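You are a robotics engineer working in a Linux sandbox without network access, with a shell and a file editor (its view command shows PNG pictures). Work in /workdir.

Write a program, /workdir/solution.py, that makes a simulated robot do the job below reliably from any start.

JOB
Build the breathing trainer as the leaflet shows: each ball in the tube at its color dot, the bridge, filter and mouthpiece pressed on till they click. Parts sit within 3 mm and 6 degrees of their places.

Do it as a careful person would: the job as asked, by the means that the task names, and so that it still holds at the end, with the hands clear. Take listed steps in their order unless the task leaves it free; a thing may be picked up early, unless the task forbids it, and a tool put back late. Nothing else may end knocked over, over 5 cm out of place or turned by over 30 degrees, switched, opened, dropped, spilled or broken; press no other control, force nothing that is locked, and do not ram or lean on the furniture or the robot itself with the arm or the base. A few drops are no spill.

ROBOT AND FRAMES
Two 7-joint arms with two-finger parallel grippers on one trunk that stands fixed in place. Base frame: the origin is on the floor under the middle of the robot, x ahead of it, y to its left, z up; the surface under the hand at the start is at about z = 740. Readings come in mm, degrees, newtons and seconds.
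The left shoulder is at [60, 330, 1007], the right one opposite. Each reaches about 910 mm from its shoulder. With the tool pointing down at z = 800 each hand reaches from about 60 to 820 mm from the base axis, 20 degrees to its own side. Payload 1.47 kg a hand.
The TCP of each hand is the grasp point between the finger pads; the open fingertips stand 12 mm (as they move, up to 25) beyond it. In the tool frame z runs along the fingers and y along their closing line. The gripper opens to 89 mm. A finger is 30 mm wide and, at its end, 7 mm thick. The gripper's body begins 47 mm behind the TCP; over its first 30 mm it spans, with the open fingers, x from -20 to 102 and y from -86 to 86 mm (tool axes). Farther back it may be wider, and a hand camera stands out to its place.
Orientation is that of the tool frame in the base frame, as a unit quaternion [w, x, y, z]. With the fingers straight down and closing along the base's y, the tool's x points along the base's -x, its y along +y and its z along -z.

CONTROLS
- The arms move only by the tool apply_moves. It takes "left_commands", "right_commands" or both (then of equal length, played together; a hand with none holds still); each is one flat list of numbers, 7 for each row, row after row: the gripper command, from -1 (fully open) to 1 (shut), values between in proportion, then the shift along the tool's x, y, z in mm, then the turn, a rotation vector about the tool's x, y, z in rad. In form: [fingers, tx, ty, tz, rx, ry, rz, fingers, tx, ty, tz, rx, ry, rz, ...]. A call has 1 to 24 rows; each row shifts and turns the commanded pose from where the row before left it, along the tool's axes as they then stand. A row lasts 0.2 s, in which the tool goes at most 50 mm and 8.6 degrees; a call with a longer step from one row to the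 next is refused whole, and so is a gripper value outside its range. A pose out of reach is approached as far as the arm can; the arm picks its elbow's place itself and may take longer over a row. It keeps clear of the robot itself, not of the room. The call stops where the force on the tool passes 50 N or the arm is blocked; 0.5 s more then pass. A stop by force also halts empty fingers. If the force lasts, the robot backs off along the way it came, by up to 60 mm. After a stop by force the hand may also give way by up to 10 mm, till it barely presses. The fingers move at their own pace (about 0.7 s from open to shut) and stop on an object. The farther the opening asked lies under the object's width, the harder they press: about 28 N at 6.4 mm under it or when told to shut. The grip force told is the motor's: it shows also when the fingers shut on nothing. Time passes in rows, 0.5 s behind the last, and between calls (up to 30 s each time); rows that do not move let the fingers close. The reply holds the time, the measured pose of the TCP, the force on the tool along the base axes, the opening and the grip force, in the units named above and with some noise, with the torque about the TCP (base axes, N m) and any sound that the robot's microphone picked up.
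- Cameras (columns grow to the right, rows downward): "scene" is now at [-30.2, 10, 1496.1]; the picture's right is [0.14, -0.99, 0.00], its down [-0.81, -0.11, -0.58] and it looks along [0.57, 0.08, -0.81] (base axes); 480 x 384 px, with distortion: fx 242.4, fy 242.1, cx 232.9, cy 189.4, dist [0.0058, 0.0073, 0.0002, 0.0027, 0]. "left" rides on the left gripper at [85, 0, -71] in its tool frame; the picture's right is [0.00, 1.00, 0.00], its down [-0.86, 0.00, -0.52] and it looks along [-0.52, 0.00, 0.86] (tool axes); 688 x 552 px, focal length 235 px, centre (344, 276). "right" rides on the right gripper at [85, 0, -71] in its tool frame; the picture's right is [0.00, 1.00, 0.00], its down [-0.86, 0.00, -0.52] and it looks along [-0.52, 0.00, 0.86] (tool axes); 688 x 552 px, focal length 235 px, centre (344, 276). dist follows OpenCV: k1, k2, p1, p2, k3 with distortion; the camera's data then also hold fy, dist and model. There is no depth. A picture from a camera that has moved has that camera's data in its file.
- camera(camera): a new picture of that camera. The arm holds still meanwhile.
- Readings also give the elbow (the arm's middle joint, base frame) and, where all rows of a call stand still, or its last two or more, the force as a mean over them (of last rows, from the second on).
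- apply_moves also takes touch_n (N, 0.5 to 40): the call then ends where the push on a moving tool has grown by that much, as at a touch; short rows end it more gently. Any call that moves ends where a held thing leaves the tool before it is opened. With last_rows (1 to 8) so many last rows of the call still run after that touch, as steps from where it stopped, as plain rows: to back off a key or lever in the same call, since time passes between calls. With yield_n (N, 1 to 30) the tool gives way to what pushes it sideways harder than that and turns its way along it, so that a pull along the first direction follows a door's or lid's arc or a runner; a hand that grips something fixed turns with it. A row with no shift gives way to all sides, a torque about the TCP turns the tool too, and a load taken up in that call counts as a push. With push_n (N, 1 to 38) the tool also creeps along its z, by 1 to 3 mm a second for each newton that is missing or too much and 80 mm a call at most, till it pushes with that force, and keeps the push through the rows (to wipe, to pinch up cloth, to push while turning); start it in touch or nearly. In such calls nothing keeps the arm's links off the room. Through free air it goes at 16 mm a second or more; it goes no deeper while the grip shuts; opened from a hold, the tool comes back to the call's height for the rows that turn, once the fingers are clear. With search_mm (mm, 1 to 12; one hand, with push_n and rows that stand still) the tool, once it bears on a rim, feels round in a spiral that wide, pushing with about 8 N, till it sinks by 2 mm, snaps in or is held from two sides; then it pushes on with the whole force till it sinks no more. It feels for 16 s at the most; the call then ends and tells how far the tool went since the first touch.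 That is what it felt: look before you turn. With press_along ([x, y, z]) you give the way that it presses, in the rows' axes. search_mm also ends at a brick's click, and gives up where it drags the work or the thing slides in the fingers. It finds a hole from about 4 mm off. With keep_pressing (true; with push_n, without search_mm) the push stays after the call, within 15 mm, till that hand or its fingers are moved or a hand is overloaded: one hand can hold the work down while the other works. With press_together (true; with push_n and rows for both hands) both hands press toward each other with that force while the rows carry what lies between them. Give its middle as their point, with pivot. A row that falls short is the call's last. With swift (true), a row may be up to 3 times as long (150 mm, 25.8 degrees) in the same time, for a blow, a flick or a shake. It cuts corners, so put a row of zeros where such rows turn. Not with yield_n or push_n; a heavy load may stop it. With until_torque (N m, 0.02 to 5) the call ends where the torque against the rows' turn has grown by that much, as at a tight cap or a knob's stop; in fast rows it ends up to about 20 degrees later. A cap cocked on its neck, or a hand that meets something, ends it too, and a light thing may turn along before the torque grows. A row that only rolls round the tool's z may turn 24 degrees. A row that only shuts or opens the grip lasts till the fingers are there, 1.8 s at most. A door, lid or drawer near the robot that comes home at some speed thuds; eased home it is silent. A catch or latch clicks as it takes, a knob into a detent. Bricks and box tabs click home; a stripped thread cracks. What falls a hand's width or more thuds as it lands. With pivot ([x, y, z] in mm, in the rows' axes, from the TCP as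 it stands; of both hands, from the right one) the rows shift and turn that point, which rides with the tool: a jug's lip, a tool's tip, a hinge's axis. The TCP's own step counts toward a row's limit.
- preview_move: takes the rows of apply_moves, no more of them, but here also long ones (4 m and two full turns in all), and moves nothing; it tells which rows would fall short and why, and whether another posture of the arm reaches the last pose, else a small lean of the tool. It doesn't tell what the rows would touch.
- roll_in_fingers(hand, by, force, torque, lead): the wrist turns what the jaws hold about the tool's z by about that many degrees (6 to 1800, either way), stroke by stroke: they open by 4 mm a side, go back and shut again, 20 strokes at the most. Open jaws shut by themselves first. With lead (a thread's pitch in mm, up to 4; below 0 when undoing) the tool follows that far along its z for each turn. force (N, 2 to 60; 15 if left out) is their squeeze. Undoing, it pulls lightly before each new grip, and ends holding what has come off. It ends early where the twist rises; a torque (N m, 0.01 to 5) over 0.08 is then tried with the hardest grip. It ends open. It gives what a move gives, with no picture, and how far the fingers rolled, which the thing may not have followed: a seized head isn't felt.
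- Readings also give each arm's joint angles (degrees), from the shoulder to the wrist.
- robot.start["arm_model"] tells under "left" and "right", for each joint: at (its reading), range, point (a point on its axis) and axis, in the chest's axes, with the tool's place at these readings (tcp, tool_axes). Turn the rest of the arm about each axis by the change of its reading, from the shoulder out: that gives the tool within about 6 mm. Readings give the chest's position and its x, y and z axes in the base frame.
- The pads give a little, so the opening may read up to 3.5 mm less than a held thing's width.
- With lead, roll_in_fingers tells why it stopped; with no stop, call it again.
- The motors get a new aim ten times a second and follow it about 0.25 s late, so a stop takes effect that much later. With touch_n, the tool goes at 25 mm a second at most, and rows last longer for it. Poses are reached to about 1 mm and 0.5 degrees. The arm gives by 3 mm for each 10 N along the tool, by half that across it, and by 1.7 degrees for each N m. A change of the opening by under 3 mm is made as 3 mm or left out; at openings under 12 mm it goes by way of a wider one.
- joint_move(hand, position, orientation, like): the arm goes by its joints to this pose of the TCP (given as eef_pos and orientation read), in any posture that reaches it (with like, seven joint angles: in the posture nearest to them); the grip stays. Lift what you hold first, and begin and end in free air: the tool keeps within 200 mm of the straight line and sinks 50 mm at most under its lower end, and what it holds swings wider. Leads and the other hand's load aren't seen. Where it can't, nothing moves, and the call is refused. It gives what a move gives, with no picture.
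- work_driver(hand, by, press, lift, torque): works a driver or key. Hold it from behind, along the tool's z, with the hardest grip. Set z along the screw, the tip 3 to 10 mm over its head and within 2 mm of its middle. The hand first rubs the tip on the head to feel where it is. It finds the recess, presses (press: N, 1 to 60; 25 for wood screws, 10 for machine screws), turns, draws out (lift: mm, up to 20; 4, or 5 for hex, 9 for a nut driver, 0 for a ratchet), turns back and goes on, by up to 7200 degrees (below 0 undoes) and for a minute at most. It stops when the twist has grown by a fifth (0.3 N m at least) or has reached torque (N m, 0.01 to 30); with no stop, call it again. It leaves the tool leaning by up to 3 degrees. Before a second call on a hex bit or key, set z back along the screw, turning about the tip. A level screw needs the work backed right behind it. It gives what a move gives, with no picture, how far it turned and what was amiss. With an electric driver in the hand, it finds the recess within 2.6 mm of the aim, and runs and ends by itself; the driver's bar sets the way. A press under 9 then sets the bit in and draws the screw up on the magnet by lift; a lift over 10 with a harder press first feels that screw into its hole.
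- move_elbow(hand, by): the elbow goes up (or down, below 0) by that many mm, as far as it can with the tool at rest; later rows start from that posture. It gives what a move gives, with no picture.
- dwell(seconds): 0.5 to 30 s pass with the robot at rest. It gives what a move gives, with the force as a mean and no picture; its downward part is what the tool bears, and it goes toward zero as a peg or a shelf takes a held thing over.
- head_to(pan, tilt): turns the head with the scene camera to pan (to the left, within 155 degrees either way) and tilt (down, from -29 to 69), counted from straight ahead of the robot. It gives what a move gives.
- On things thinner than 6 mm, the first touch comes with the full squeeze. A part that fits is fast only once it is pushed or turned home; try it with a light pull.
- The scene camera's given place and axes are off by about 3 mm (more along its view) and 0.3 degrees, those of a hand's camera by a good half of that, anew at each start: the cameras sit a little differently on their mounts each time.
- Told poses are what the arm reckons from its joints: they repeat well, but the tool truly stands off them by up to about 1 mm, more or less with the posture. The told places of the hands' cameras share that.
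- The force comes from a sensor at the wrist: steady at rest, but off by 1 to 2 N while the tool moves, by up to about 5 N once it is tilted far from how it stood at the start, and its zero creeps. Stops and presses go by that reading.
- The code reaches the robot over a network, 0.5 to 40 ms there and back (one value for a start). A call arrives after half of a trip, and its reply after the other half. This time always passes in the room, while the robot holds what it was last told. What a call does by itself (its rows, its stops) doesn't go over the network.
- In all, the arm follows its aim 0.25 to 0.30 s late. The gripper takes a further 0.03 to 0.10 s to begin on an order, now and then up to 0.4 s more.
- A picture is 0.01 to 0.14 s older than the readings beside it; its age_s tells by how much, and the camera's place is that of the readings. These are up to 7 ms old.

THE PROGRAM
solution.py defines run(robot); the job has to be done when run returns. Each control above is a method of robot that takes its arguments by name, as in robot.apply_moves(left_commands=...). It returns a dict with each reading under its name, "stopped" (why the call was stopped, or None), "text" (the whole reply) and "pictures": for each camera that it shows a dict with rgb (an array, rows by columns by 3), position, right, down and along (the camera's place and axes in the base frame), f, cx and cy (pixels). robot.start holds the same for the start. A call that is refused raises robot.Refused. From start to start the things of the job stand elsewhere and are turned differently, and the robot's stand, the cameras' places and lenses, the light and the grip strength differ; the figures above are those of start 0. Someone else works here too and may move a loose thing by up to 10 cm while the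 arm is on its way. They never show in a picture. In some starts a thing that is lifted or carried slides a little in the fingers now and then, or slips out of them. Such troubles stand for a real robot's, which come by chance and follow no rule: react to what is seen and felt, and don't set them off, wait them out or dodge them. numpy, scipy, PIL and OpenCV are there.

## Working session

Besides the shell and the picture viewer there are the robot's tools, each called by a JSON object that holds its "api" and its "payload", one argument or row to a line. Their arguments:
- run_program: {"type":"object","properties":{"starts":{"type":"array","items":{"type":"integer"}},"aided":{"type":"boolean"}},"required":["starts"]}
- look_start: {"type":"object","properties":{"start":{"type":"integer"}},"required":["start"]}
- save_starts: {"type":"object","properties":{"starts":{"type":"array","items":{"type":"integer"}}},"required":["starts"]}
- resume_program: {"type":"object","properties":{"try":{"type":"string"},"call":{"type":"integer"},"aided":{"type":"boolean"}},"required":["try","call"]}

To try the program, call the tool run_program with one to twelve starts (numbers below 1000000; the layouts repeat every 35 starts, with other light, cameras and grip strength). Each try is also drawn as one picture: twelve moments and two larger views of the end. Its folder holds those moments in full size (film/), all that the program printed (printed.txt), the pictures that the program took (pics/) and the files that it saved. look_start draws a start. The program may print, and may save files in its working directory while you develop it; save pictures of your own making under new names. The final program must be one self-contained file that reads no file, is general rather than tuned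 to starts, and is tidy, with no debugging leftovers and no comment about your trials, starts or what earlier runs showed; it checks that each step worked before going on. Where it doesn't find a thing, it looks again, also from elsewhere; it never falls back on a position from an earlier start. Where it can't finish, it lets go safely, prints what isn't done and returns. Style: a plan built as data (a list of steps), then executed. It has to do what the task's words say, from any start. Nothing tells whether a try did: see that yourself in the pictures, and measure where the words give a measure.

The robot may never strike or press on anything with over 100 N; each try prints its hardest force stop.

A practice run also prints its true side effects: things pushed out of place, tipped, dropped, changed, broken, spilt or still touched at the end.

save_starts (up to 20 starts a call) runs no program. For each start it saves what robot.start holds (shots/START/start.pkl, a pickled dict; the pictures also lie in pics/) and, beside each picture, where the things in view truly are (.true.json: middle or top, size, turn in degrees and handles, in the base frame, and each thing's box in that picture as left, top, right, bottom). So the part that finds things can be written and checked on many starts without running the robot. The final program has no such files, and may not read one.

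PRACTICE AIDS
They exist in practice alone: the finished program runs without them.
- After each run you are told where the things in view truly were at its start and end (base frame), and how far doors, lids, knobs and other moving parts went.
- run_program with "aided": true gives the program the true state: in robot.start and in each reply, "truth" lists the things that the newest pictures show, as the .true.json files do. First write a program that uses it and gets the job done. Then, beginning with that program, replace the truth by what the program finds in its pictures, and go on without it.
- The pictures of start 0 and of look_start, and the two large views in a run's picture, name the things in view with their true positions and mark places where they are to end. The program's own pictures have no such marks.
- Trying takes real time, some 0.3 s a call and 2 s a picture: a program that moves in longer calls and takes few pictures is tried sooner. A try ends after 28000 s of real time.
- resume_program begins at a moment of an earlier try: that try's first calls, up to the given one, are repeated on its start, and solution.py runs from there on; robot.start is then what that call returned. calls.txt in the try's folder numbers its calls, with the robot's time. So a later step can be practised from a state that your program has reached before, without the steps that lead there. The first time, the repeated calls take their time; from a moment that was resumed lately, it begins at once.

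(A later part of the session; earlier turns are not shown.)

View /tmp/m.png

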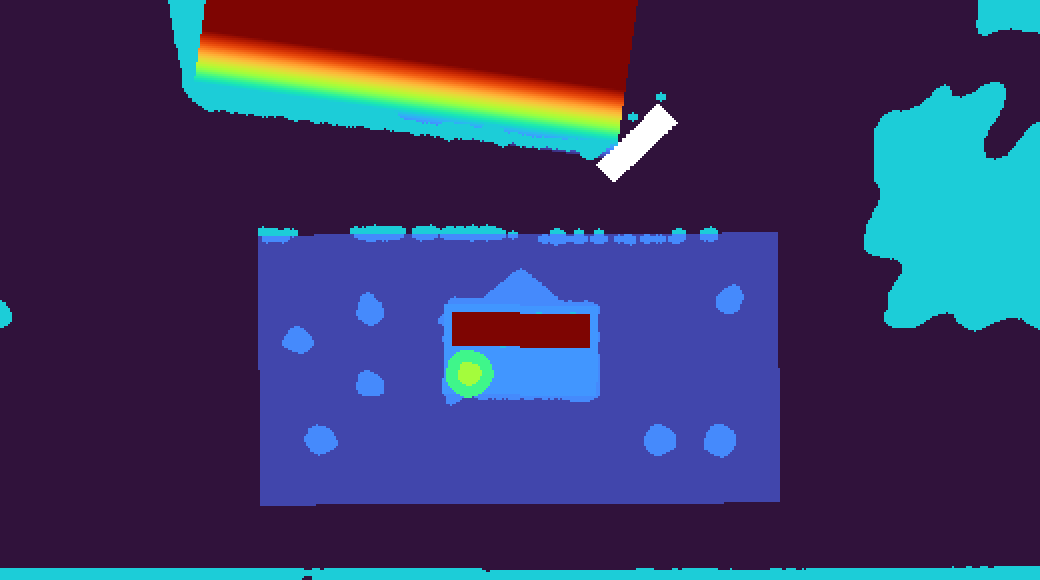

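```bash
cd /workdir && wc -l dev/p*.py dev/rec.py && cat dev/build.sh && cat dev/p1_head.py dev/p2_vision.py
```

```text
   91 dev/p1_head.py
  302 dev/p2_vision.py
  251 dev/p3_shapes.py
   79 dev/p4_ground.py
  153 dev/p5_arm.py
   80 dev/p6_plan.py
  549 dev/p7_job.py
   40 dev/rec.py
 1545 total
#!/bin/bash
# build.sh [final | N]   (N: dev build that takes the first N steps as done, for resume_program)
cd /workdir
if [ "$1" = final ]; then cat dev/p[0-9]_*.py | grep -v '^ *dbg(' > solution.py; else cat dev/p[0-9]_*.py dev/rec.py > solution.py
 if [ -n "$1" ]; then cat >> solution.py <<P
_init=Scene.__init__
def _i(s,*a):
    _init(s,*a); s.done=s.plan[:$1]
Scene.__init__=_i
_co=Job.carry_out
Job.carry_out=lambda s,step: step in s.scene.done or _co(s,step)
P
 fi
fi
python -c "import ast;ast.parse(open('solution.py').read())" && wc -l solution.py
"""Build the breathing trainer: tubes, balls, bridge, filter, mouthpiece.

Lengths are in mm, angles in degrees, forces in newtons, places in the base frame.
"""
import math
from collections import Counter, namedtuple
from contextlib import suppress
from dataclasses import dataclass
from functools import lru_cache, partial
from itertools import permutations, product

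import cv2
import numpy as np
from scipy.spatial import cKDTree
from scipy.spatial.transform import Rotation

UP = np.array([0.0, 0.0, 1.0])


class Setback(Exception):
    """A step went wrong in a way that a fresh look and another try may mend."""


# ------------------------------------------------------------------ geometry

def vec(*values):
    return np.array(values, float)


def unit(v):
    return v / np.linalg.norm(v, axis=-1, keepdims=True)


def wrap(angle, period=360.0):
    return (angle + period / 2) % period - period / 2


def bearing(v):
    return math.degrees(math.atan2(v[1], v[0]))


def turn(yaw, pitch=0.0):
    """The rotation that pitches about y and then yaws about z."""
    return Rotation.from_euler('yz', [pitch, yaw], degrees=True).as_matrix()


class Frame(namedtuple('Frame', 'origin axes')):
    """Where a thing is. A part's origin is the middle of its foot, its z leads to its top."""

    def to_world(self, points):
        return np.asarray(points, float) @ self.axes.T + self.origin

    def to_local(self, points):
        return (np.asarray(points, float) - self.origin) @ self.axes

    def times(self, other):
        return Frame(self.to_world(other.origin), self.axes @ other.axes)

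    def inverse(self):
        return Frame(-self.origin @ self.axes, self.axes.T)

    @property
    def yaw(self):
        return bearing(self.axes[:, 1]) - 90

    @property
    def lean(self):
        return math.degrees(math.acos(np.clip(self.axes[2, 2], -1, 1)))


class Pose(namedtuple('Pose', 'point yaw tilt')):
    """A tool pose with a level closing line. The camera looks toward yaw, and a
    positive tilt swings the fingers that way, too, which lowers the camera."""

    @property
    def frame(self):
        return Frame(self.point, turn(self.yaw, 180 - self.tilt))

    def shifted(self, by):
        return self._replace(point=self.point + by)

    def at_height(self, z):
        return self._replace(point=vec(*self.point[:2], z))

    def toward(self, other, share):
        return Pose(*(a + (b - a) * share for a, b in zip(self, other)))


def tilt_for(up):
    """The tool's tilt at which this direction of the tool frame points up."""
    return math.degrees(math.atan2(-up[0], -up[2]))


# ------------------------------------------------------------------ pictures

Colour = namedtuple('Colour', 'hue spread faint full strongest', defaults=(9,))
COLOURS = {
    'red': Colour(-151, 22, 0.35, 0.8),
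    'yellow': Colour(156, 13, 0.35, 0.7),
    'green': Colour(90, 25, 0.2, 0.55),
    'blue': Colour(-16, 28, 0.12, 0.35),
    'teal': Colour(9, 15, 0.08, 0.24, 0.8),
}
SHARP, SOFT = 0.0, 1.8      # blur of the cues in pixels: for measuring, for searching


def ramp(value, low, high):
    return np.clip((value - low) / (high - low), 0, 1)


def blur(image, sigma):
    return cv2.GaussianBlur(image, (0, 0), sigma) if sigma else image


def slope(image, dx, dy):
    return cv2.Sobel(image, -1, dx, dy, scale=1 / 8 if dx + dy == 1 else 1 / 4)


def without_cast(rgb):
    """The picture with its greys made grey."""
    rgb = rgb.astype(np.float32)
    top = rgb.max(2)
    greys = rgb[(top > 60) & (top < 250) & (rgb.min(2) > 0.6 * top)]
    if not len(greys):
        return rgb
    return rgb / np.median(greys / greys.mean(1, keepdims=True), axis=0)


class View:
    """A picture, the frame of its camera (x right, y down) and maps of cues drawn from it.

    A plain cue tells how well a pixel fits a colour. The cues 'edge' and 'line' have
    a direction, kept as the cosine and sine of twice the angle of their normal.
    """

    def __init__(self, picture, origin):
        self.camera = Frame(np.asarray(origin, float), np.array(
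            [picture['right'], picture['down'], picture['along']], float).T)
        self.focal = vec(picture['f'], picture.get('fy', picture['f']))
        self.centre = vec(picture['cx'], picture['cy']) - 0.5
        rgb = picture['rgb']
        if 'dist' in picture:
            lens = np.diag([*self.focal, 1])
            lens[:2, 2] = self.centre
            rgb = cv2.undistort(rgb, lens, np.array(picture['dist'], float))
        self.rgb = without_cast(rgb)
        self.clear = np.ones(rgb.shape[:2], np.float32)
        self.maps = {}

    def pixels(self, seen):
        """Pixels of points given in the camera's frame."""
        uv = seen[..., :2] / np.maximum(seen[..., 2:], 1) * self.focal + self.centre
        return np.clip(uv, -1e4, 1e4).astype(np.float32)

    def project(self, points):
        return self.pixels(self.camera.to_local(points))

    def hide(self, points):
        """Leave out what lies behind the hull of these points."""
        hull = cv2.convexHull(self.project(points).round().astype(np.int32))
        cv2.fillConvexPoly(self.clear, hull, 0)
        cv2.polylines(self.clear, [hull], True, 0, 5)

    @staticmethod
    def sample(image, uv):
        flat = uv.reshape(-1, 2)
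        rows = np.concatenate([flat, np.zeros((-len(flat) % 1024, 2), np.float32)])
        values = cv2.remap(image, rows.reshape(-1, 1024, 2), None, cv2.INTER_LINEAR)
        return values.reshape(len(rows), -1)[:len(flat)].reshape(uv.shape[:-1] + image.shape[2:])

    def cue(self, name, sigma=SHARP):
        if (name, sigma) not in self.maps:
            if sigma:
                image = blur(self.cue(name), sigma)
                image = image * sigma if image.ndim == 3 else image
            elif name in COLOURS:
                image = self._colour(COLOURS[name])
            else:
                image = getattr(self, '_' + name)()
            self.maps[name, sigma] = image.astype(np.float32)
        return self.maps[name, sigma]

    def _chroma(self):
        red, green, blue = cv2.split(blur(self.rgb, 0.6))
        grey = (red + green + blue) / 3 + 8
        return np.dstack([(blue - red) / grey, 1.15 * (green - (red + blue) / 2) / grey])

    def _tint(self):
        return np.linalg.norm(self.cue('chroma'), axis=2)

    def _light(self):
        return np.log(self.rgb.mean(2) + 12)

    def _colour(self, colour):
        chroma = self.cue('chroma')
        off = wrap(np.degrees(np.arctan2(chroma[..., 1], chroma[..., 0])) - colour.hue)
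        tint = self.cue('tint')
        strength = ramp(tint, colour.faint, colour.full) - ramp(tint, colour.strongest, colour.strongest + 0.2)
        return strength * np.exp(-(off / colour.spread) ** 4)

    def _warm(self):
        return self.cue('red') + self.cue('yellow') + self.cue('green')

    def _white(self):
        light = self.cue('light')
        return ramp(light - blur(light, 14), -0.1, 0.2) * ramp(self.cue('tint'), 0.25, 0.15)

    def _black(self):
        return ramp(self.rgb.max(2), 110, 50)

    def _busy(self):
        """Where the picture shows anything but bare table or board."""
        light = blur(self.cue('light'), 1.0)
        detail = abs(light - blur(light, 2.0))
        rough = (detail > 0.008 + 3 * np.median(detail)).astype(np.uint8)
        rough = cv2.morphologyEx(rough, cv2.MORPH_CLOSE, cv2.getStructuringElement(cv2.MORPH_ELLIPSE, (13, 13)))
        return np.maximum(rough, self.cue('tint') > 0.25)

    def _edge(self):
        image = blur(self.rgb, 0.6)
        gx, gy = slope(image, 1, 0), slope(image, 0, 1)
        xx, yy, xy = (gx * gx).mean(2), (gy * gy).mean(2), (gx * gy).mean(2)
        return self._levelled(xx - yy, 2 * xy, xx + yy, 4.0 ** 2)

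    def _line(self, width=1.0):
        image = blur(self.cue('light'), 0.7 * width)
        xx, yy, xy = slope(image, 2, 0), slope(image, 0, 2), slope(image, 1, 1)
        spread = np.hypot(xx - yy, 2 * xy) + 1e-6
        flank = np.hypot(slope(image, 1, 0), slope(image, 0, 1)) / width
        trough = np.clip(np.minimum(xx + yy, spread) - 0.5 * flank, 0, None)
        return self._levelled((xx - yy) / spread * trough, 2 * xy / spread * trough, trough, 0.03 / width ** 2)

    def _band(self):
        return self._line(2.5)

    @staticmethod
    def _levelled(cosine, sine, strength, noise):
        """Scale a directed cue so that faint and strong marks count nearly alike."""
        level = blur(cv2.dilate(strength, np.ones((5, 5), np.uint8)), 1.5) + noise
        return np.dstack([cosine / level, sine / level])


# ------------------------------------------------------------------ shapes and their matching

Marks = namedtuple('Marks', 'cue weight points tangents faces radii')


def marks(cue, weight, points, tangents=0, faces=0, radii=0):
    """Points of a thing where a cue should show (or, with a weight below 0, should not).

    A point shows when one of its two faces looks at the camera. One with radii lies on
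    an axis and is swung out to the outline of the oval with these radii round it.
    """
    points = np.array(points, float).reshape(-1, 3)
    n = len(points)
    return Marks(cue, np.full(n, weight / n), points, np.zeros((n, 3)) + tangents,
                 np.zeros((n, 2, 3)) + faces, np.zeros((n, 2)) + radii)


def rim_faces(out, show):
    """Where a rim shows: 'always', on the 'near' or the 'far' side of its wall (whose
    normal is out), or as the rim of a solid 'top' or 'bottom'."""
    level = np.zeros_like(out)
    return np.stack({'always': (level, level), 'near': (out, out), 'far': (-out, -out),
                     'top': (out, level + UP), 'bottom': (out, level - UP)}[show], -2)


def ring(cue, weight, radius, z, show='always', at=(0, 0), count=20):
    """A circle or an oval round z."""
    angle = (np.arange(count) + 0.5) * 2 * np.pi / count
    out = np.stack([np.cos(angle), np.sin(angle), 0 * angle], 1)
    scale = np.append(np.zeros(2) + radius, 0)
    return marks(cue, weight, out * scale + (*at, z), np.cross(UP, out) * scale, rim_faces(out, show))


def flanks(cue, weight, radius, low, high, at=(0, 0), count=6):
    """The two outlines of a round or oval wall."""
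    points = [(*at, z) for z in np.linspace(low, high, count) for _ in range(2)]
    return marks(cue, weight, points, UP, radii=np.tile([[1], [-1]], (count, 1)) * radius)


def stroke(cue, weight, start, end, count=6, faces=0):
    return marks(cue, weight, np.linspace(start, end, count), vec(*end) - start, faces)


def outline(cue, weight, half, z, show='always', gap=14):
    """The four sides of a rectangle round z."""
    sides = []
    for out in np.array([(1, 0, 0), (0, 1, 0), (-1, 0, 0), (0, -1, 0)], float):
        middle, reach = out * (*half, 0) + z * UP, np.cross(UP, out) * (*half, 0) * 0.85
        count = max(4, round(2 * np.linalg.norm(reach) / gap))
        sides.append(stroke(cue, weight / 4, middle - reach, middle + reach, count, rim_faces(out, show)))
    return sides


class Shape:
    """All the marks of a thing. A spherical one turns its z to whichever camera sees it."""

    def __init__(self, *groups, spherical=False):
        self.spherical = spherical
        self.cues = np.concatenate([[g.cue] * len(g.points) for g in groups])
        self.weight, self.points, self.tangents, self.faces, self.radii = (
            np.concatenate(column).astype(np.float32) for column in list(zip(*groups))[1:])

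    def placed(self, view, origins, axes):
        """Pixels, directions and visibility of the marks, for each of many placings."""
        if self.spherical:
            z = unit(view.camera.origin - origins)
            x = unit(np.cross(view.camera.axes[:, 1], z))
            axes = np.stack([x, np.cross(z, x), z], -1)
        eye = np.einsum('ni,nij->nj', view.camera.origin - origins, axes).astype(np.float32)
        points = np.tile(self.points, (len(eye), 1, 1))
        shown = np.ones(points.shape[:2], bool)
        swung = self.radii[:, 0] != 0
        if swung.any():
            radii = self.radii[swung]
            toward = (eye[:, None, :2] - self.points[swung, :2]) / abs(radii)
            far = np.linalg.norm(toward, axis=-1, keepdims=True).clip(1, None)
            aside = toward[..., ::-1] * (-1, 1) * np.sign(radii) * np.sqrt(far ** 2 - 1)
            points[:, swung, :2] += (toward + aside) / far ** 2 * abs(radii)
            shown[:, swung] = far[..., 0] > 1.5
        facing = [eye @ f.T >= (f * self.points).sum(1) for f in self.faces.swapaxes(0, 1)]
        to_camera = (axes.swapaxes(1, 2) @ view.camera.axes).astype(np.float32)
        seen = points @ to_camera + view.camera.to_local(origins).astype(np.float32)[:, None]
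        along = self.tangents @ to_camera
        run = along[..., :2] * seen[..., 2:] - seen[..., :2] * along[..., 2:]
        uv = view.pixels(seen)
        return uv, run, (shown & (facing[0] | facing[1])) * view.sample(view.clear, uv)

    def evidence(self, view, origins, axes, sigma):
        """What speaks for each placing in one view, and the most that could; glimpses count less."""
        uv, run, shown = self.placed(view, origins, axes)
        answer = np.zeros(shown.shape, np.float32)
        for cue in set(self.cues):
            own = self.cues == cue
            value = view.sample(view.cue(cue, sigma), uv[:, own])
            if value.ndim == 3:
                x, y = run[:, own, 0], run[:, own, 1]
                value = (value[..., 0] * (y * y - x * x) - value[..., 1] * 2 * x * y) / (x * x + y * y + 1e-6)
            answer[:, own] = value
        most = shown @ self.weight.clip(0, None)
        return np.array([(answer * shown) @ self.weight, most]) * ramp(most, 0.1, 0.6)

    def score(self, views, origins, axes, sigma=SHARP):
        """How well the views show the thing at each placing: 0 not at all, 1 perfectly."""
        return np.concatenate([
            self.verdict([self.evidence(view, origins[i:i + 4000], axes[i:i + 4000], sigma) for view in views])
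            for i in range(0, len(origins), 4000)])

    def rate(self, views, frame):
        """The score of one placing, allowing for the views to disagree a little."""
        slack = np.array(list(product(np.linspace(-1.6, 1.6, 5), repeat=2)))
        axes = np.tile(frame.axes, (len(slack), 1, 1))
        tables = [self.evidence(view, frame.origin + slack @ view.camera.axes.T[:2], axes, SHARP) for view in views]
        return float(self.verdict([table[:, table[0].argmax()] for table in tables]))

    @staticmethod
    def verdict(evidence):
        got, most = np.sum(evidence, axis=0)
        return got / np.maximum(most + 0.05, 0.75 * min(len(evidence), 2))


Match = namedtuple('Match', 'frame score')


def fit(shape, views, guess, leeway, axes=np.eye(3), pivot=(0, 0, 0), trust=0.004, rough=True):
    """Improve a guess by sampling ever closer round the best placings.

    leeway holds how far the guess may be off: three shifts along the given axes and
    three turns about them, at the thing's point pivot. trust draws the fit to the guess.
    """
    leeway = np.array(leeway, float)
    free = leeway > 0
    hub = guess.to_world(pivot)

    def placings(samples):
        steps = np.zeros((len(samples), 6))
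        steps[:, free] = samples * leeway[free]
        turned = Rotation.from_rotvec(steps[:, 3:] @ axes.T, degrees=True).as_matrix() @ guess.axes
        return hub + steps[:, :3] @ axes.T - turned @ vec(*pivot), turned

    chance = np.random.default_rng(0)
    mean, spread = np.zeros(free.sum()), np.eye(free.sum())
    for sigma in [SOFT] * 4 * rough + [SHARP] * (4 + len(mean)):
        samples = chance.multivariate_normal(mean, spread, 50 * len(mean))
        samples[0] = mean
        merit = shape.score(views, *placings(samples), sigma) - trust * (samples ** 2).sum(1)
        best = samples[np.argsort(-merit)[:7 * len(mean)]]
        shares = np.linspace(1, 0.2, len(best))
        mean = np.average(best, axis=0, weights=shares)
        spread = 0.8 * np.cov(best.T, aweights=shares).reshape(spread.shape) + 0.2 * spread
    frame = Frame(*(each[0] for each in placings(mean[None])))
    return Match(frame, shape.rate(views, frame))
```

```bash
cd /workdir && cat dev/p3_shapes.py dev/p4_ground.py
```

```text
# ------------------------------------------------------------------ the robot's hand

FULL_OPENING = 88.7
CAMERA_MOUNT = Frame(vec(85, 0, -71), turn(0, -31.1) @ turn(90))


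def fingertip_reach(opening):
    """How far the fingertips stand beyond the TCP."""
    return math.sqrt(55 ** 2 - (opening / 2 - 8.9) ** 2) - 30.0


def block(first, second, gap=7):
    """Points that fill the body between two rectangles (z, x from, x to, y from, y to)."""
    points = []
    for z, *sides in np.linspace(first, second, 2 + int(abs(first[0] - second[0]) / gap)):
        xs, ys = (np.linspace(a, b, 2 + int(abs(b - a) / gap)) for a, b in (sides[:2], sides[2:]))
        points += [(x, y, z) for x in xs for y in ys]
    return np.array(points)


@lru_cache
def hand_blocks(opening):
    """The hand in the tool frame: what its camera sees of it, and the rest."""
    tip, pad = fingertip_reach(opening), opening / 2
    finger = [block((tip, -15, 15, pad, pad + 8), (tip - 37, -15, 15, pad, pad + 8), 4),
              block((tip - 15, -13, 13, pad + 7, pad + 14), (tip - 48, -13, 13, pad + 7, pad + 14)),
              block((tip - 42, -18, 18, pad + 4, pad + 17), (-70, -18, 18, pad + 4, pad + 42))]
    in_sight = finger + [part * (1, -1, 1) for part in finger]
    in_sight.append(block((-47, -20, 20, -52, 52), (-80, -30, 30, -52, 52), 10))
    return in_sight, [block((-80, -58, 35, -52, 52), (-150, -58, 40, -45, 45), 14),
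                      block((-150, -48, 48, -48, 48), (-290, -55, 55, -55, 55), 24),
                      block((-74, 85, 102, -25, 25), (-97, 30, 113, -25, 25), 10)]


def open_fingers():
    """The outlines of the fully open fingers, by which a hand's camera is gauged."""
    groups = []
    for side in (1, -1):
        pad = side * FULL_OPENING / 2
        groups += [
            stroke('edge', 0.12, (15, pad + side * 3, 10.65), (15, pad + side * 6.5, 10.65), 4),
            stroke('edge', 0.1, (15, pad + side * 8.2, 9), (15, pad + side * 8.2, -1)),
            stroke('edge', 0.1, (12, pad, 9.4), (-11, pad, 9.4)),
            stroke('edge', 0.1, (-13.15, pad, 6), (-13.15, pad, -18)),
            stroke('black', 0.1, (15, pad + side * 4, 7), (15, pad + side * 4, -18))]
    return Shape(*groups)


FINGERS = open_fingers()


# ------------------------------------------------------------------ the kit

TABLE_Z, BOARD_Z = 740.0, 749.0
BOARD_HALF = (135, 260)
DOT_X, SOCKET_X = -10, 20           # in the base's frame: x away from its front, y to its left
SLOTS = (17, -17, -51)              # y of the three dots and sockets, from the column on
COLUMN, PORT = (20, 51), (-24, 51)
PLATE_HALF, PLATE_Z, SOCKET_Z, PORT_Z, COLUMN_Z = (44, 76), 15.5, 24.0, 28.5, 121.0
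BALL_COLOURS = ('red', 'yellow', 'green')
LEAFLET_HALF, LEAFLET_RISE, LEAFLET_LEAN = 210, 306, 30


def base_shape():
    groups = [*outline('edge', 0.16, (43.7, 75.5), 14.7, 'far'), *outline('blue', 0.15, (39, 71), PLATE_Z, gap=25),
              *outline('blue', -0.25, (54, 86), 0, 'near', gap=25),
              ring('edge', 0.06, 7.5, PORT_Z, at=PORT, count=12), flanks('blue', 0.08, 9, 50, 115, COLUMN)]
    for y in SLOTS:
        groups += [ring('edge', 0.13, 5.8, PLATE_Z, at=(DOT_X, y), count=16),
                   ring('warm', 0.07, 2.5, PLATE_Z, at=(DOT_X, y), count=4),
                   ring('edge', 0.03, 15.25, SOCKET_Z, at=(SOCKET_X, y), count=12)]
    return Shape(*groups)


def tube_shape():
    return Shape(ring('line', 0.1, 14, 2, count=24), ring('edge', 0.12, 14, 0.3, count=24),
                 ring('line', 0.14, 14, 103, count=24), ring('edge', 0.18, 14, 104.7, count=24),
                 ring('band', 0.1, 14, 103, count=16), flanks('band', 0.07, 12.5, 8, 97, count=8),
                 *[ring('line', 0.05, 14, z, count=12) for z in (26.25, 52.5, 78.75)],
                 flanks('edge', 0.22, 14.15, 8, 97, count=8),
                 flanks('edge', -0.08, 14.2, -34, -16, count=3), flanks('edge', -0.08, 14.2, 121, 139, count=3))


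def lying_tube_shape():
    return Shape(*[ring(cue, 0.13, 14, z, count=24) for cue in ('line', 'band') for z in (2, 103)],
                 *[ring('line', 0.09, 14, z, count=16) for z in (26.25, 52.5, 78.75)],
                 flanks('line', 0.07, 13.75, 8, 97, count=8), flanks('edge', 0.14, 14.2, 8, 97, count=8),
                 flanks('edge', -0.07, 14.2, -34, -16, count=3), flanks('edge', -0.07, 14.2, 121, 139, count=3))


def ball_shape(colour):
    return Shape(ring('edge', 0.4, 11, 0), ring(colour, 0.3, 8.5, 0, count=10),
                 ring(colour, 0.3, 4, 0, count=5), ring(colour, -0.7, 14.5, 0, count=12), spherical=True)


def bridge_shape():
    return Shape(*outline('edge', 0.45, (16, 68), 18.8, 'far', 8), *outline('edge', 0.3, (15.75, 66.5), 9, 'near', 8),
                 *outline('edge', 0.2, (15.75, 67), 20, 'near', 8),
                 *outline('blue', 0.4, (11, 63), 19), *outline('blue', -0.5, (27, 79), 15))


def filter_shape():
    return Shape(ring('edge', 0.3, 23.4, 24.2, 'far', count=32), ring('edge', 0.1, 23, 22.2, 'near', count=32),
                 ring('line', 0.15, 23.2, 20, 'near', count=32),
                 ring('edge', 0.1, 23, 15.3, 'near', count=32), ring('edge', 0.25, 7.5, 39),
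                 ring('white', 0.3, 18, 25, count=12), ring('white', -0.2, 31, 20, count=16))


def mouthpiece_shape():
    return Shape(flanks('edge', 0.12, 13.75, 2, 15, count=4), flanks('edge', 0.14, 12, 24, 54),
                 flanks('edge', 0.14, (7.8, 13), 62, 83, count=5),
                 ring('edge', 0.12, 13.5, 0.3, 'bottom'), ring('edge', 0.1, 13.5, 17, 'near'),
                 ring('edge', 0.08, (7.8, 12.5), 57, 'near'), ring('edge', 0.12, (7.5, 12), 85.5, 'top'),
                 flanks('teal', 0.2, 7, 22, 52), flanks('teal', 0.12, 9, 5, 13, count=3),
                 flanks('teal', -0.2, 18, 5, 52), stroke('teal', -0.15, (0, 0, 70), (0, 0, 82), 3),
                 stroke('white', 0.06, (0, 0, 66), (0, 0, 80), 3))


def board_shape():
    inner, outer = np.subtract(BOARD_HALF, 9), np.add(BOARD_HALF, 14)
    return Shape(*outline('edge', 0.5, BOARD_HALF, 0, gap=20), *outline('white', 0.5, outer, -5, gap=30),
                 *outline('white', -0.5, inner, 0, gap=30))


def leaflet_shape():
    """The leaflet by its blue prints; its origin is the middle of its lower edge."""
    def on_face(spots):
        return [(0, y, rise) for y, rise in spots] @ turn(0, LEAFLET_LEAN).T
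    prints = [(y + dy, rise) for dy in (-22, 0, 22) for y, rise in (
        (150, 170), (50, 170), (-50, 170), (-148, 167), (150, 33), (50, 33), (-50, 44), (-150, 85))]
    gaps = [(y, rise) for y in (-200, -100, 0, 100, 200) for rise in (20, 80, 145, 215)]
    gaps += [(y, rise) for y in (-150, -50, 50, 150) for rise in (8, 140)]
    return Shape(marks('blue', 1, on_face(prints + [(170, 210), (-60, 106), (-150, 230), (-175, 52)])),
                 marks('blue', -1, on_face(gaps)))


def rod(radius, low, high, at=(0, 0)):
    points = block((low, -radius, radius, -radius, radius), (high, -radius, radius, -radius, radius), 1.9)
    return points[np.hypot(*points[:, :2].T) <= radius + 0.3] + (*at, 0)


def slab(half, low, high):
    sides = (-half[0], half[0], -half[1], half[1])
    return block((low, *sides), (high, *sides), 1.9)


def sphere(radius):
    points = rod(radius, -radius, radius)
    return points[np.linalg.norm(points, axis=1) <= radius + 0.3]


def yaws(period, step):
    return tuple(range(-period // 2, period // 2, step))


# One way to rest: the looks and the pitch, how high the thing's middle then is, the yaws that
# look different, the leeway of a fit (along, across, up; roll, pitch, yaw), the least true score.
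Rest = namedtuple('Rest', 'shape pitch height yaws leeway sure')
ROUND = (0,)

# One way to take an upright thing: its width there, the height of that place on it, how far
# from the fingertips that lies, and the tool's tilt.
Grip = namedtuple('Grip', 'width height bite tilt', defaults=(0,))


@dataclass(frozen=True, eq=False)
class Thing:
    name: str
    rests: tuple            # the upright one first
    colour: str = None      # what its middle looks like
    length: float = 0
    body: np.ndarray = None
    grips: tuple = ()       # the best one first
    waists: tuple = ()      # where to take it when it lies: width, distance from its foot

    @property
    def square(self):
        """Whether its yaw matters; the fingers then close along its x."""
        return self.rests[0].yaws is not ROUND

    @property
    def shape(self):
        return self.rests[0].shape

    @property
    def middle(self):
        return vec(0, 0, self.length / 2)

    def rest_at(self, frame):
        return min(self.rests, key=lambda rest: abs(rest.pitch - frame.lean))

    def shown_by(self, match):
        return match.score > self.rest_at(match.frame).sure


BOARD = Thing('board', (Rest(board_shape(), 0, 9, yaws(40, 4), (8, 8, 0, 0, 0, 2), 0.3),))
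LEAFLET = Thing('leaflet', (Rest(leaflet_shape(), 0, 0, yaws(90, 6), (8, 8, 0, 0, 0, 3), 0.45),))
BASE = Thing('base', (Rest(base_shape(), 0, 0, yaws(360, 12), (3, 3, 0, 0, 0, 2), 0.45),), 'blue',
             body=np.vstack([slab(PLATE_HALF, 0, PLATE_Z), rod(14, 0, COLUMN_Z, COLUMN), rod(11, 0, PORT_Z, PORT),
                             *[rod(17, 0, SOCKET_Z, (SOCKET_X, y)) for y in SLOTS]]))
TUBE = Thing('tube', (Rest(tube_shape(), 0, 52.5, ROUND, (2, 2, 0, 0, 0, 0), 0.18),
                      Rest(lying_tube_shape(), 90, 14, yaws(180, 12), (2, 2, 2, 0, 2, 3), 0.22)),
             None, 105, rod(14, 0, 105), (Grip(28, 92, 13),), ((28, 55), (28, 72), (28, 88), (28, 25)))
BRIDGE = Thing('bridge', (Rest(bridge_shape(), 0, 10.5, yaws(180, 12), (3, 3, 0, 0, 0, 3), 0.5),),
               'blue', 21, slab((16, 68), 0, 21), (Grip(32, 15, 10),))
FILTER = Thing('filter', (Rest(filter_shape(), 0, 19.5, ROUND, (3, 3, 0, 0, 0, 0), 0.45),), None, 39,
               np.vstack([rod(13.5, 0, 15), rod(23, 15, 25), rod(11, 25, 39)]),
               (Grip(46, 20, 11.5, 22), Grip(22, 33.5, 4.5, 10)))
MOUTHPIECE = Thing('mouthpiece', (Rest(mouthpiece_shape(), 0, 42.5, yaws(180, 45), (2, 2, 0, 0, 0, 25), 0.35),
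                                  Rest(mouthpiece_shape(), 90, 14, yaws(360, 15), (3, 3, 3, 45, 5, 5), 0.38)),
                   'teal', 85, np.vstack([rod(13.5, 0, 17), rod(12, 17, 85)]),
                   (Grip(16, 72, 12),), ((24, 37), (27, 9)))
BALLS = {colour: Thing(f'{colour} ball', (Rest(ball_shape(colour), 0, 11, ROUND, (3, 3, 0, 0, 0, 0), 0.52),),
                       colour, 0, sphere(11), (Grip(22, 0, 8), Grip(22, 0, 5)))
         for colour in BALL_COLOURS}


def refit(thing, views, frame, scale=1.0):
    """Fit a resting thing anew, near where it was."""
    rest = thing.rest_at(frame)
    heading = bearing(frame.axes[:, 2]) if rest.pitch else frame.yaw
    return fit(rest.shape, views, frame, vec(*rest.leeway) * scale, turn(heading), thing.middle)


def search(thing, rest, views, spots, most=2):
    """The best separate matches of a thing that rests on one of these spots, best first."""
    hubs = spots.reshape(-1, 3) + rest.height * UP
    if thing.colour:
        shown = [(view.sample(view.cue(thing.colour, SOFT), uv), view.sample(view.clear, uv))
                 for view in views for uv in [view.project(hubs)]]
        hubs = hubs[sum(fits * clear for fits, clear in shown) > 0.25 * sum(clear for _, clear in shown)]
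    if not len(hubs):
        return []
    hubs, headings = np.repeat(hubs, len(rest.yaws), axis=0), np.tile(vec(*rest.yaws), len(hubs))
    chance = np.random.default_rng(0)
    for keep, jitter in ((60, 1.0), (30, 0.5), (most, 0.0)):
        angles = np.stack([np.full_like(headings, rest.pitch), headings], 1)
        axes = Rotation.from_euler('yz', angles, degrees=True).as_matrix()
        origins = hubs - axes @ thing.middle
        order, best = np.argsort(-rest.shape.score(views, origins, axes, SOFT)), []
        while len(order) and len(best) < keep:
            best.append(order[0])
            order = order[np.linalg.norm(hubs[order] - hubs[order[0]], axis=1) > (6 if jitter else 20)]
        steps = chance.normal(size=(len(best) * 60, 4)) * jitter * (*rest.leeway[:2], 0, rest.leeway[5])
        hubs, headings = np.repeat(hubs[best], 60, 0) + steps[:, :3], np.repeat(headings[best], 60) + steps[:, 3]
    matches = [refit(thing, views, Frame(origins[i], axes[i])) for i in best]
    matches = [refit(thing, views, match.frame) if rest.pitch and thing.shown_by(match) else match
               for match in matches]
    return sorted(matches, key=lambda match: -match.score)


# ------------------------------------------------------------------ the table

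def lattice(centre, half, step, z):
    xs, ys = (np.arange(c - h, c + h, step) for c, h in zip(centre, half))
    return np.stack(np.meshgrid(xs, ys, [z], indexing='ij'), -1)[:, :, 0].astype(float)


class Ground:
    """The table round the board as a grid of cells: its height, and where it was seen bare."""

    CELL, HALF, AHEAD = 2.0, (290, 520), 80

    def __init__(self, board, leaflet):
        self.floor = lattice(board.origin + (self.AHEAD, 0, 0), self.HALF, self.CELL, TABLE_Z)
        self.on_board = (abs(board.to_local(self.floor)[..., :2]) <= BOARD_HALF).all(-1)
        self.floor[self.on_board, 2] = BOARD_Z
        self.fixed = self.floor[..., 2].astype(np.float32)
        if leaflet:
            depth, across = np.moveaxis(leaflet.to_local(self.floor)[..., :2], -1, 0)
            under = (depth > -2) & (depth < 200) & (abs(across) < LEAFLET_HALF + 4)
            rise = (depth + 5) / math.tan(math.radians(LEAFLET_LEAN))
            self.fixed[under] = TABLE_Z + rise[under].clip(0, 270)
        self.bare = np.zeros(self.fixed.shape, bool)

    def cells(self, points):
        index = np.rint((points[..., :2] - self.floor[0, 0, :2]) / self.CELL).astype(int)
        return tuple(np.moveaxis(index.clip(0, np.subtract(self.fixed.shape, 1)), -1, 0))

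    def disc(self, radius):
        size = 2 * round(radius / self.CELL) + 1
        return cv2.getStructuringElement(cv2.MORPH_ELLIPSE, (size, size))

    def grown(self, cells, radius):
        return cv2.dilate(cells.astype(np.uint8), self.disc(radius)) > 0

    def learn(self, view):
        uv = view.project(self.floor + 5 * UP)
        self.bare |= (view.sample(view.clear, uv) > 0.9) & (view.sample(view.cue('busy'), uv) < 0.3)

    def spots(self, step):
        """The places on the floor where something may be."""
        taken = self.grown(~self.bare, 4) & (self.fixed <= BOARD_Z)
        return self.floor[::step, ::step][taken[::step, ::step]]


class Terrain:
    """How high the known things stand on the ground, and how high unknown ones may."""

    PEG_HEIGHT, CUP_HEIGHT = 13, 36

    def __init__(self, ground, bodies, tallest_unseen, spared=None):
        self.ground, self.spreads = ground, {}
        known = ground.fixed.copy()
        for body in bodies:
            np.maximum.at(known, ground.cells(body), body[:, 2])
        unknown = ~ground.bare
        if spared is not None:
            own = np.zeros_like(unknown)
            own[ground.cells(spared)] = True
            unknown &= ~ground.grown(own, 5)
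        unknown = cv2.morphologyEx(unknown.astype(np.uint8), cv2.MORPH_OPEN, ground.disc(4))
        clutter = np.where(ground.on_board, self.PEG_HEIGHT, self.CUP_HEIGHT).clip(tallest_unseen, None)
        guess = ground.floor[..., 2] + unknown * clutter
        self.heights = {True: known, False: np.maximum(known, guess).astype(np.float32)}

    def depths(self, points, margin, known=False):
        """How deep each point is under the top of whatever stands within the margin of it."""
        if (margin, known) not in self.spreads:
            self.spreads[margin, known] = cv2.dilate(self.heights[known], self.ground.disc(margin))
        return self.spreads[margin, known][self.ground.cells(points)] - points[..., 2]

    def risk(self, points):
        """0 for points well clear of everything, over 100 for points in a known thing."""
        near = sum(weight * (self.depths(points, margin, True).max() > -1)
                   for margin, weight in ((0, 100), (2, 12), (4, 6), (8, 3), (14, 1)))
        return near + sum(weight * math.sqrt((self.depths(points, margin) > -1).sum())
                          for margin, weight in ((0, 1.5), (4, 0.5)))
```

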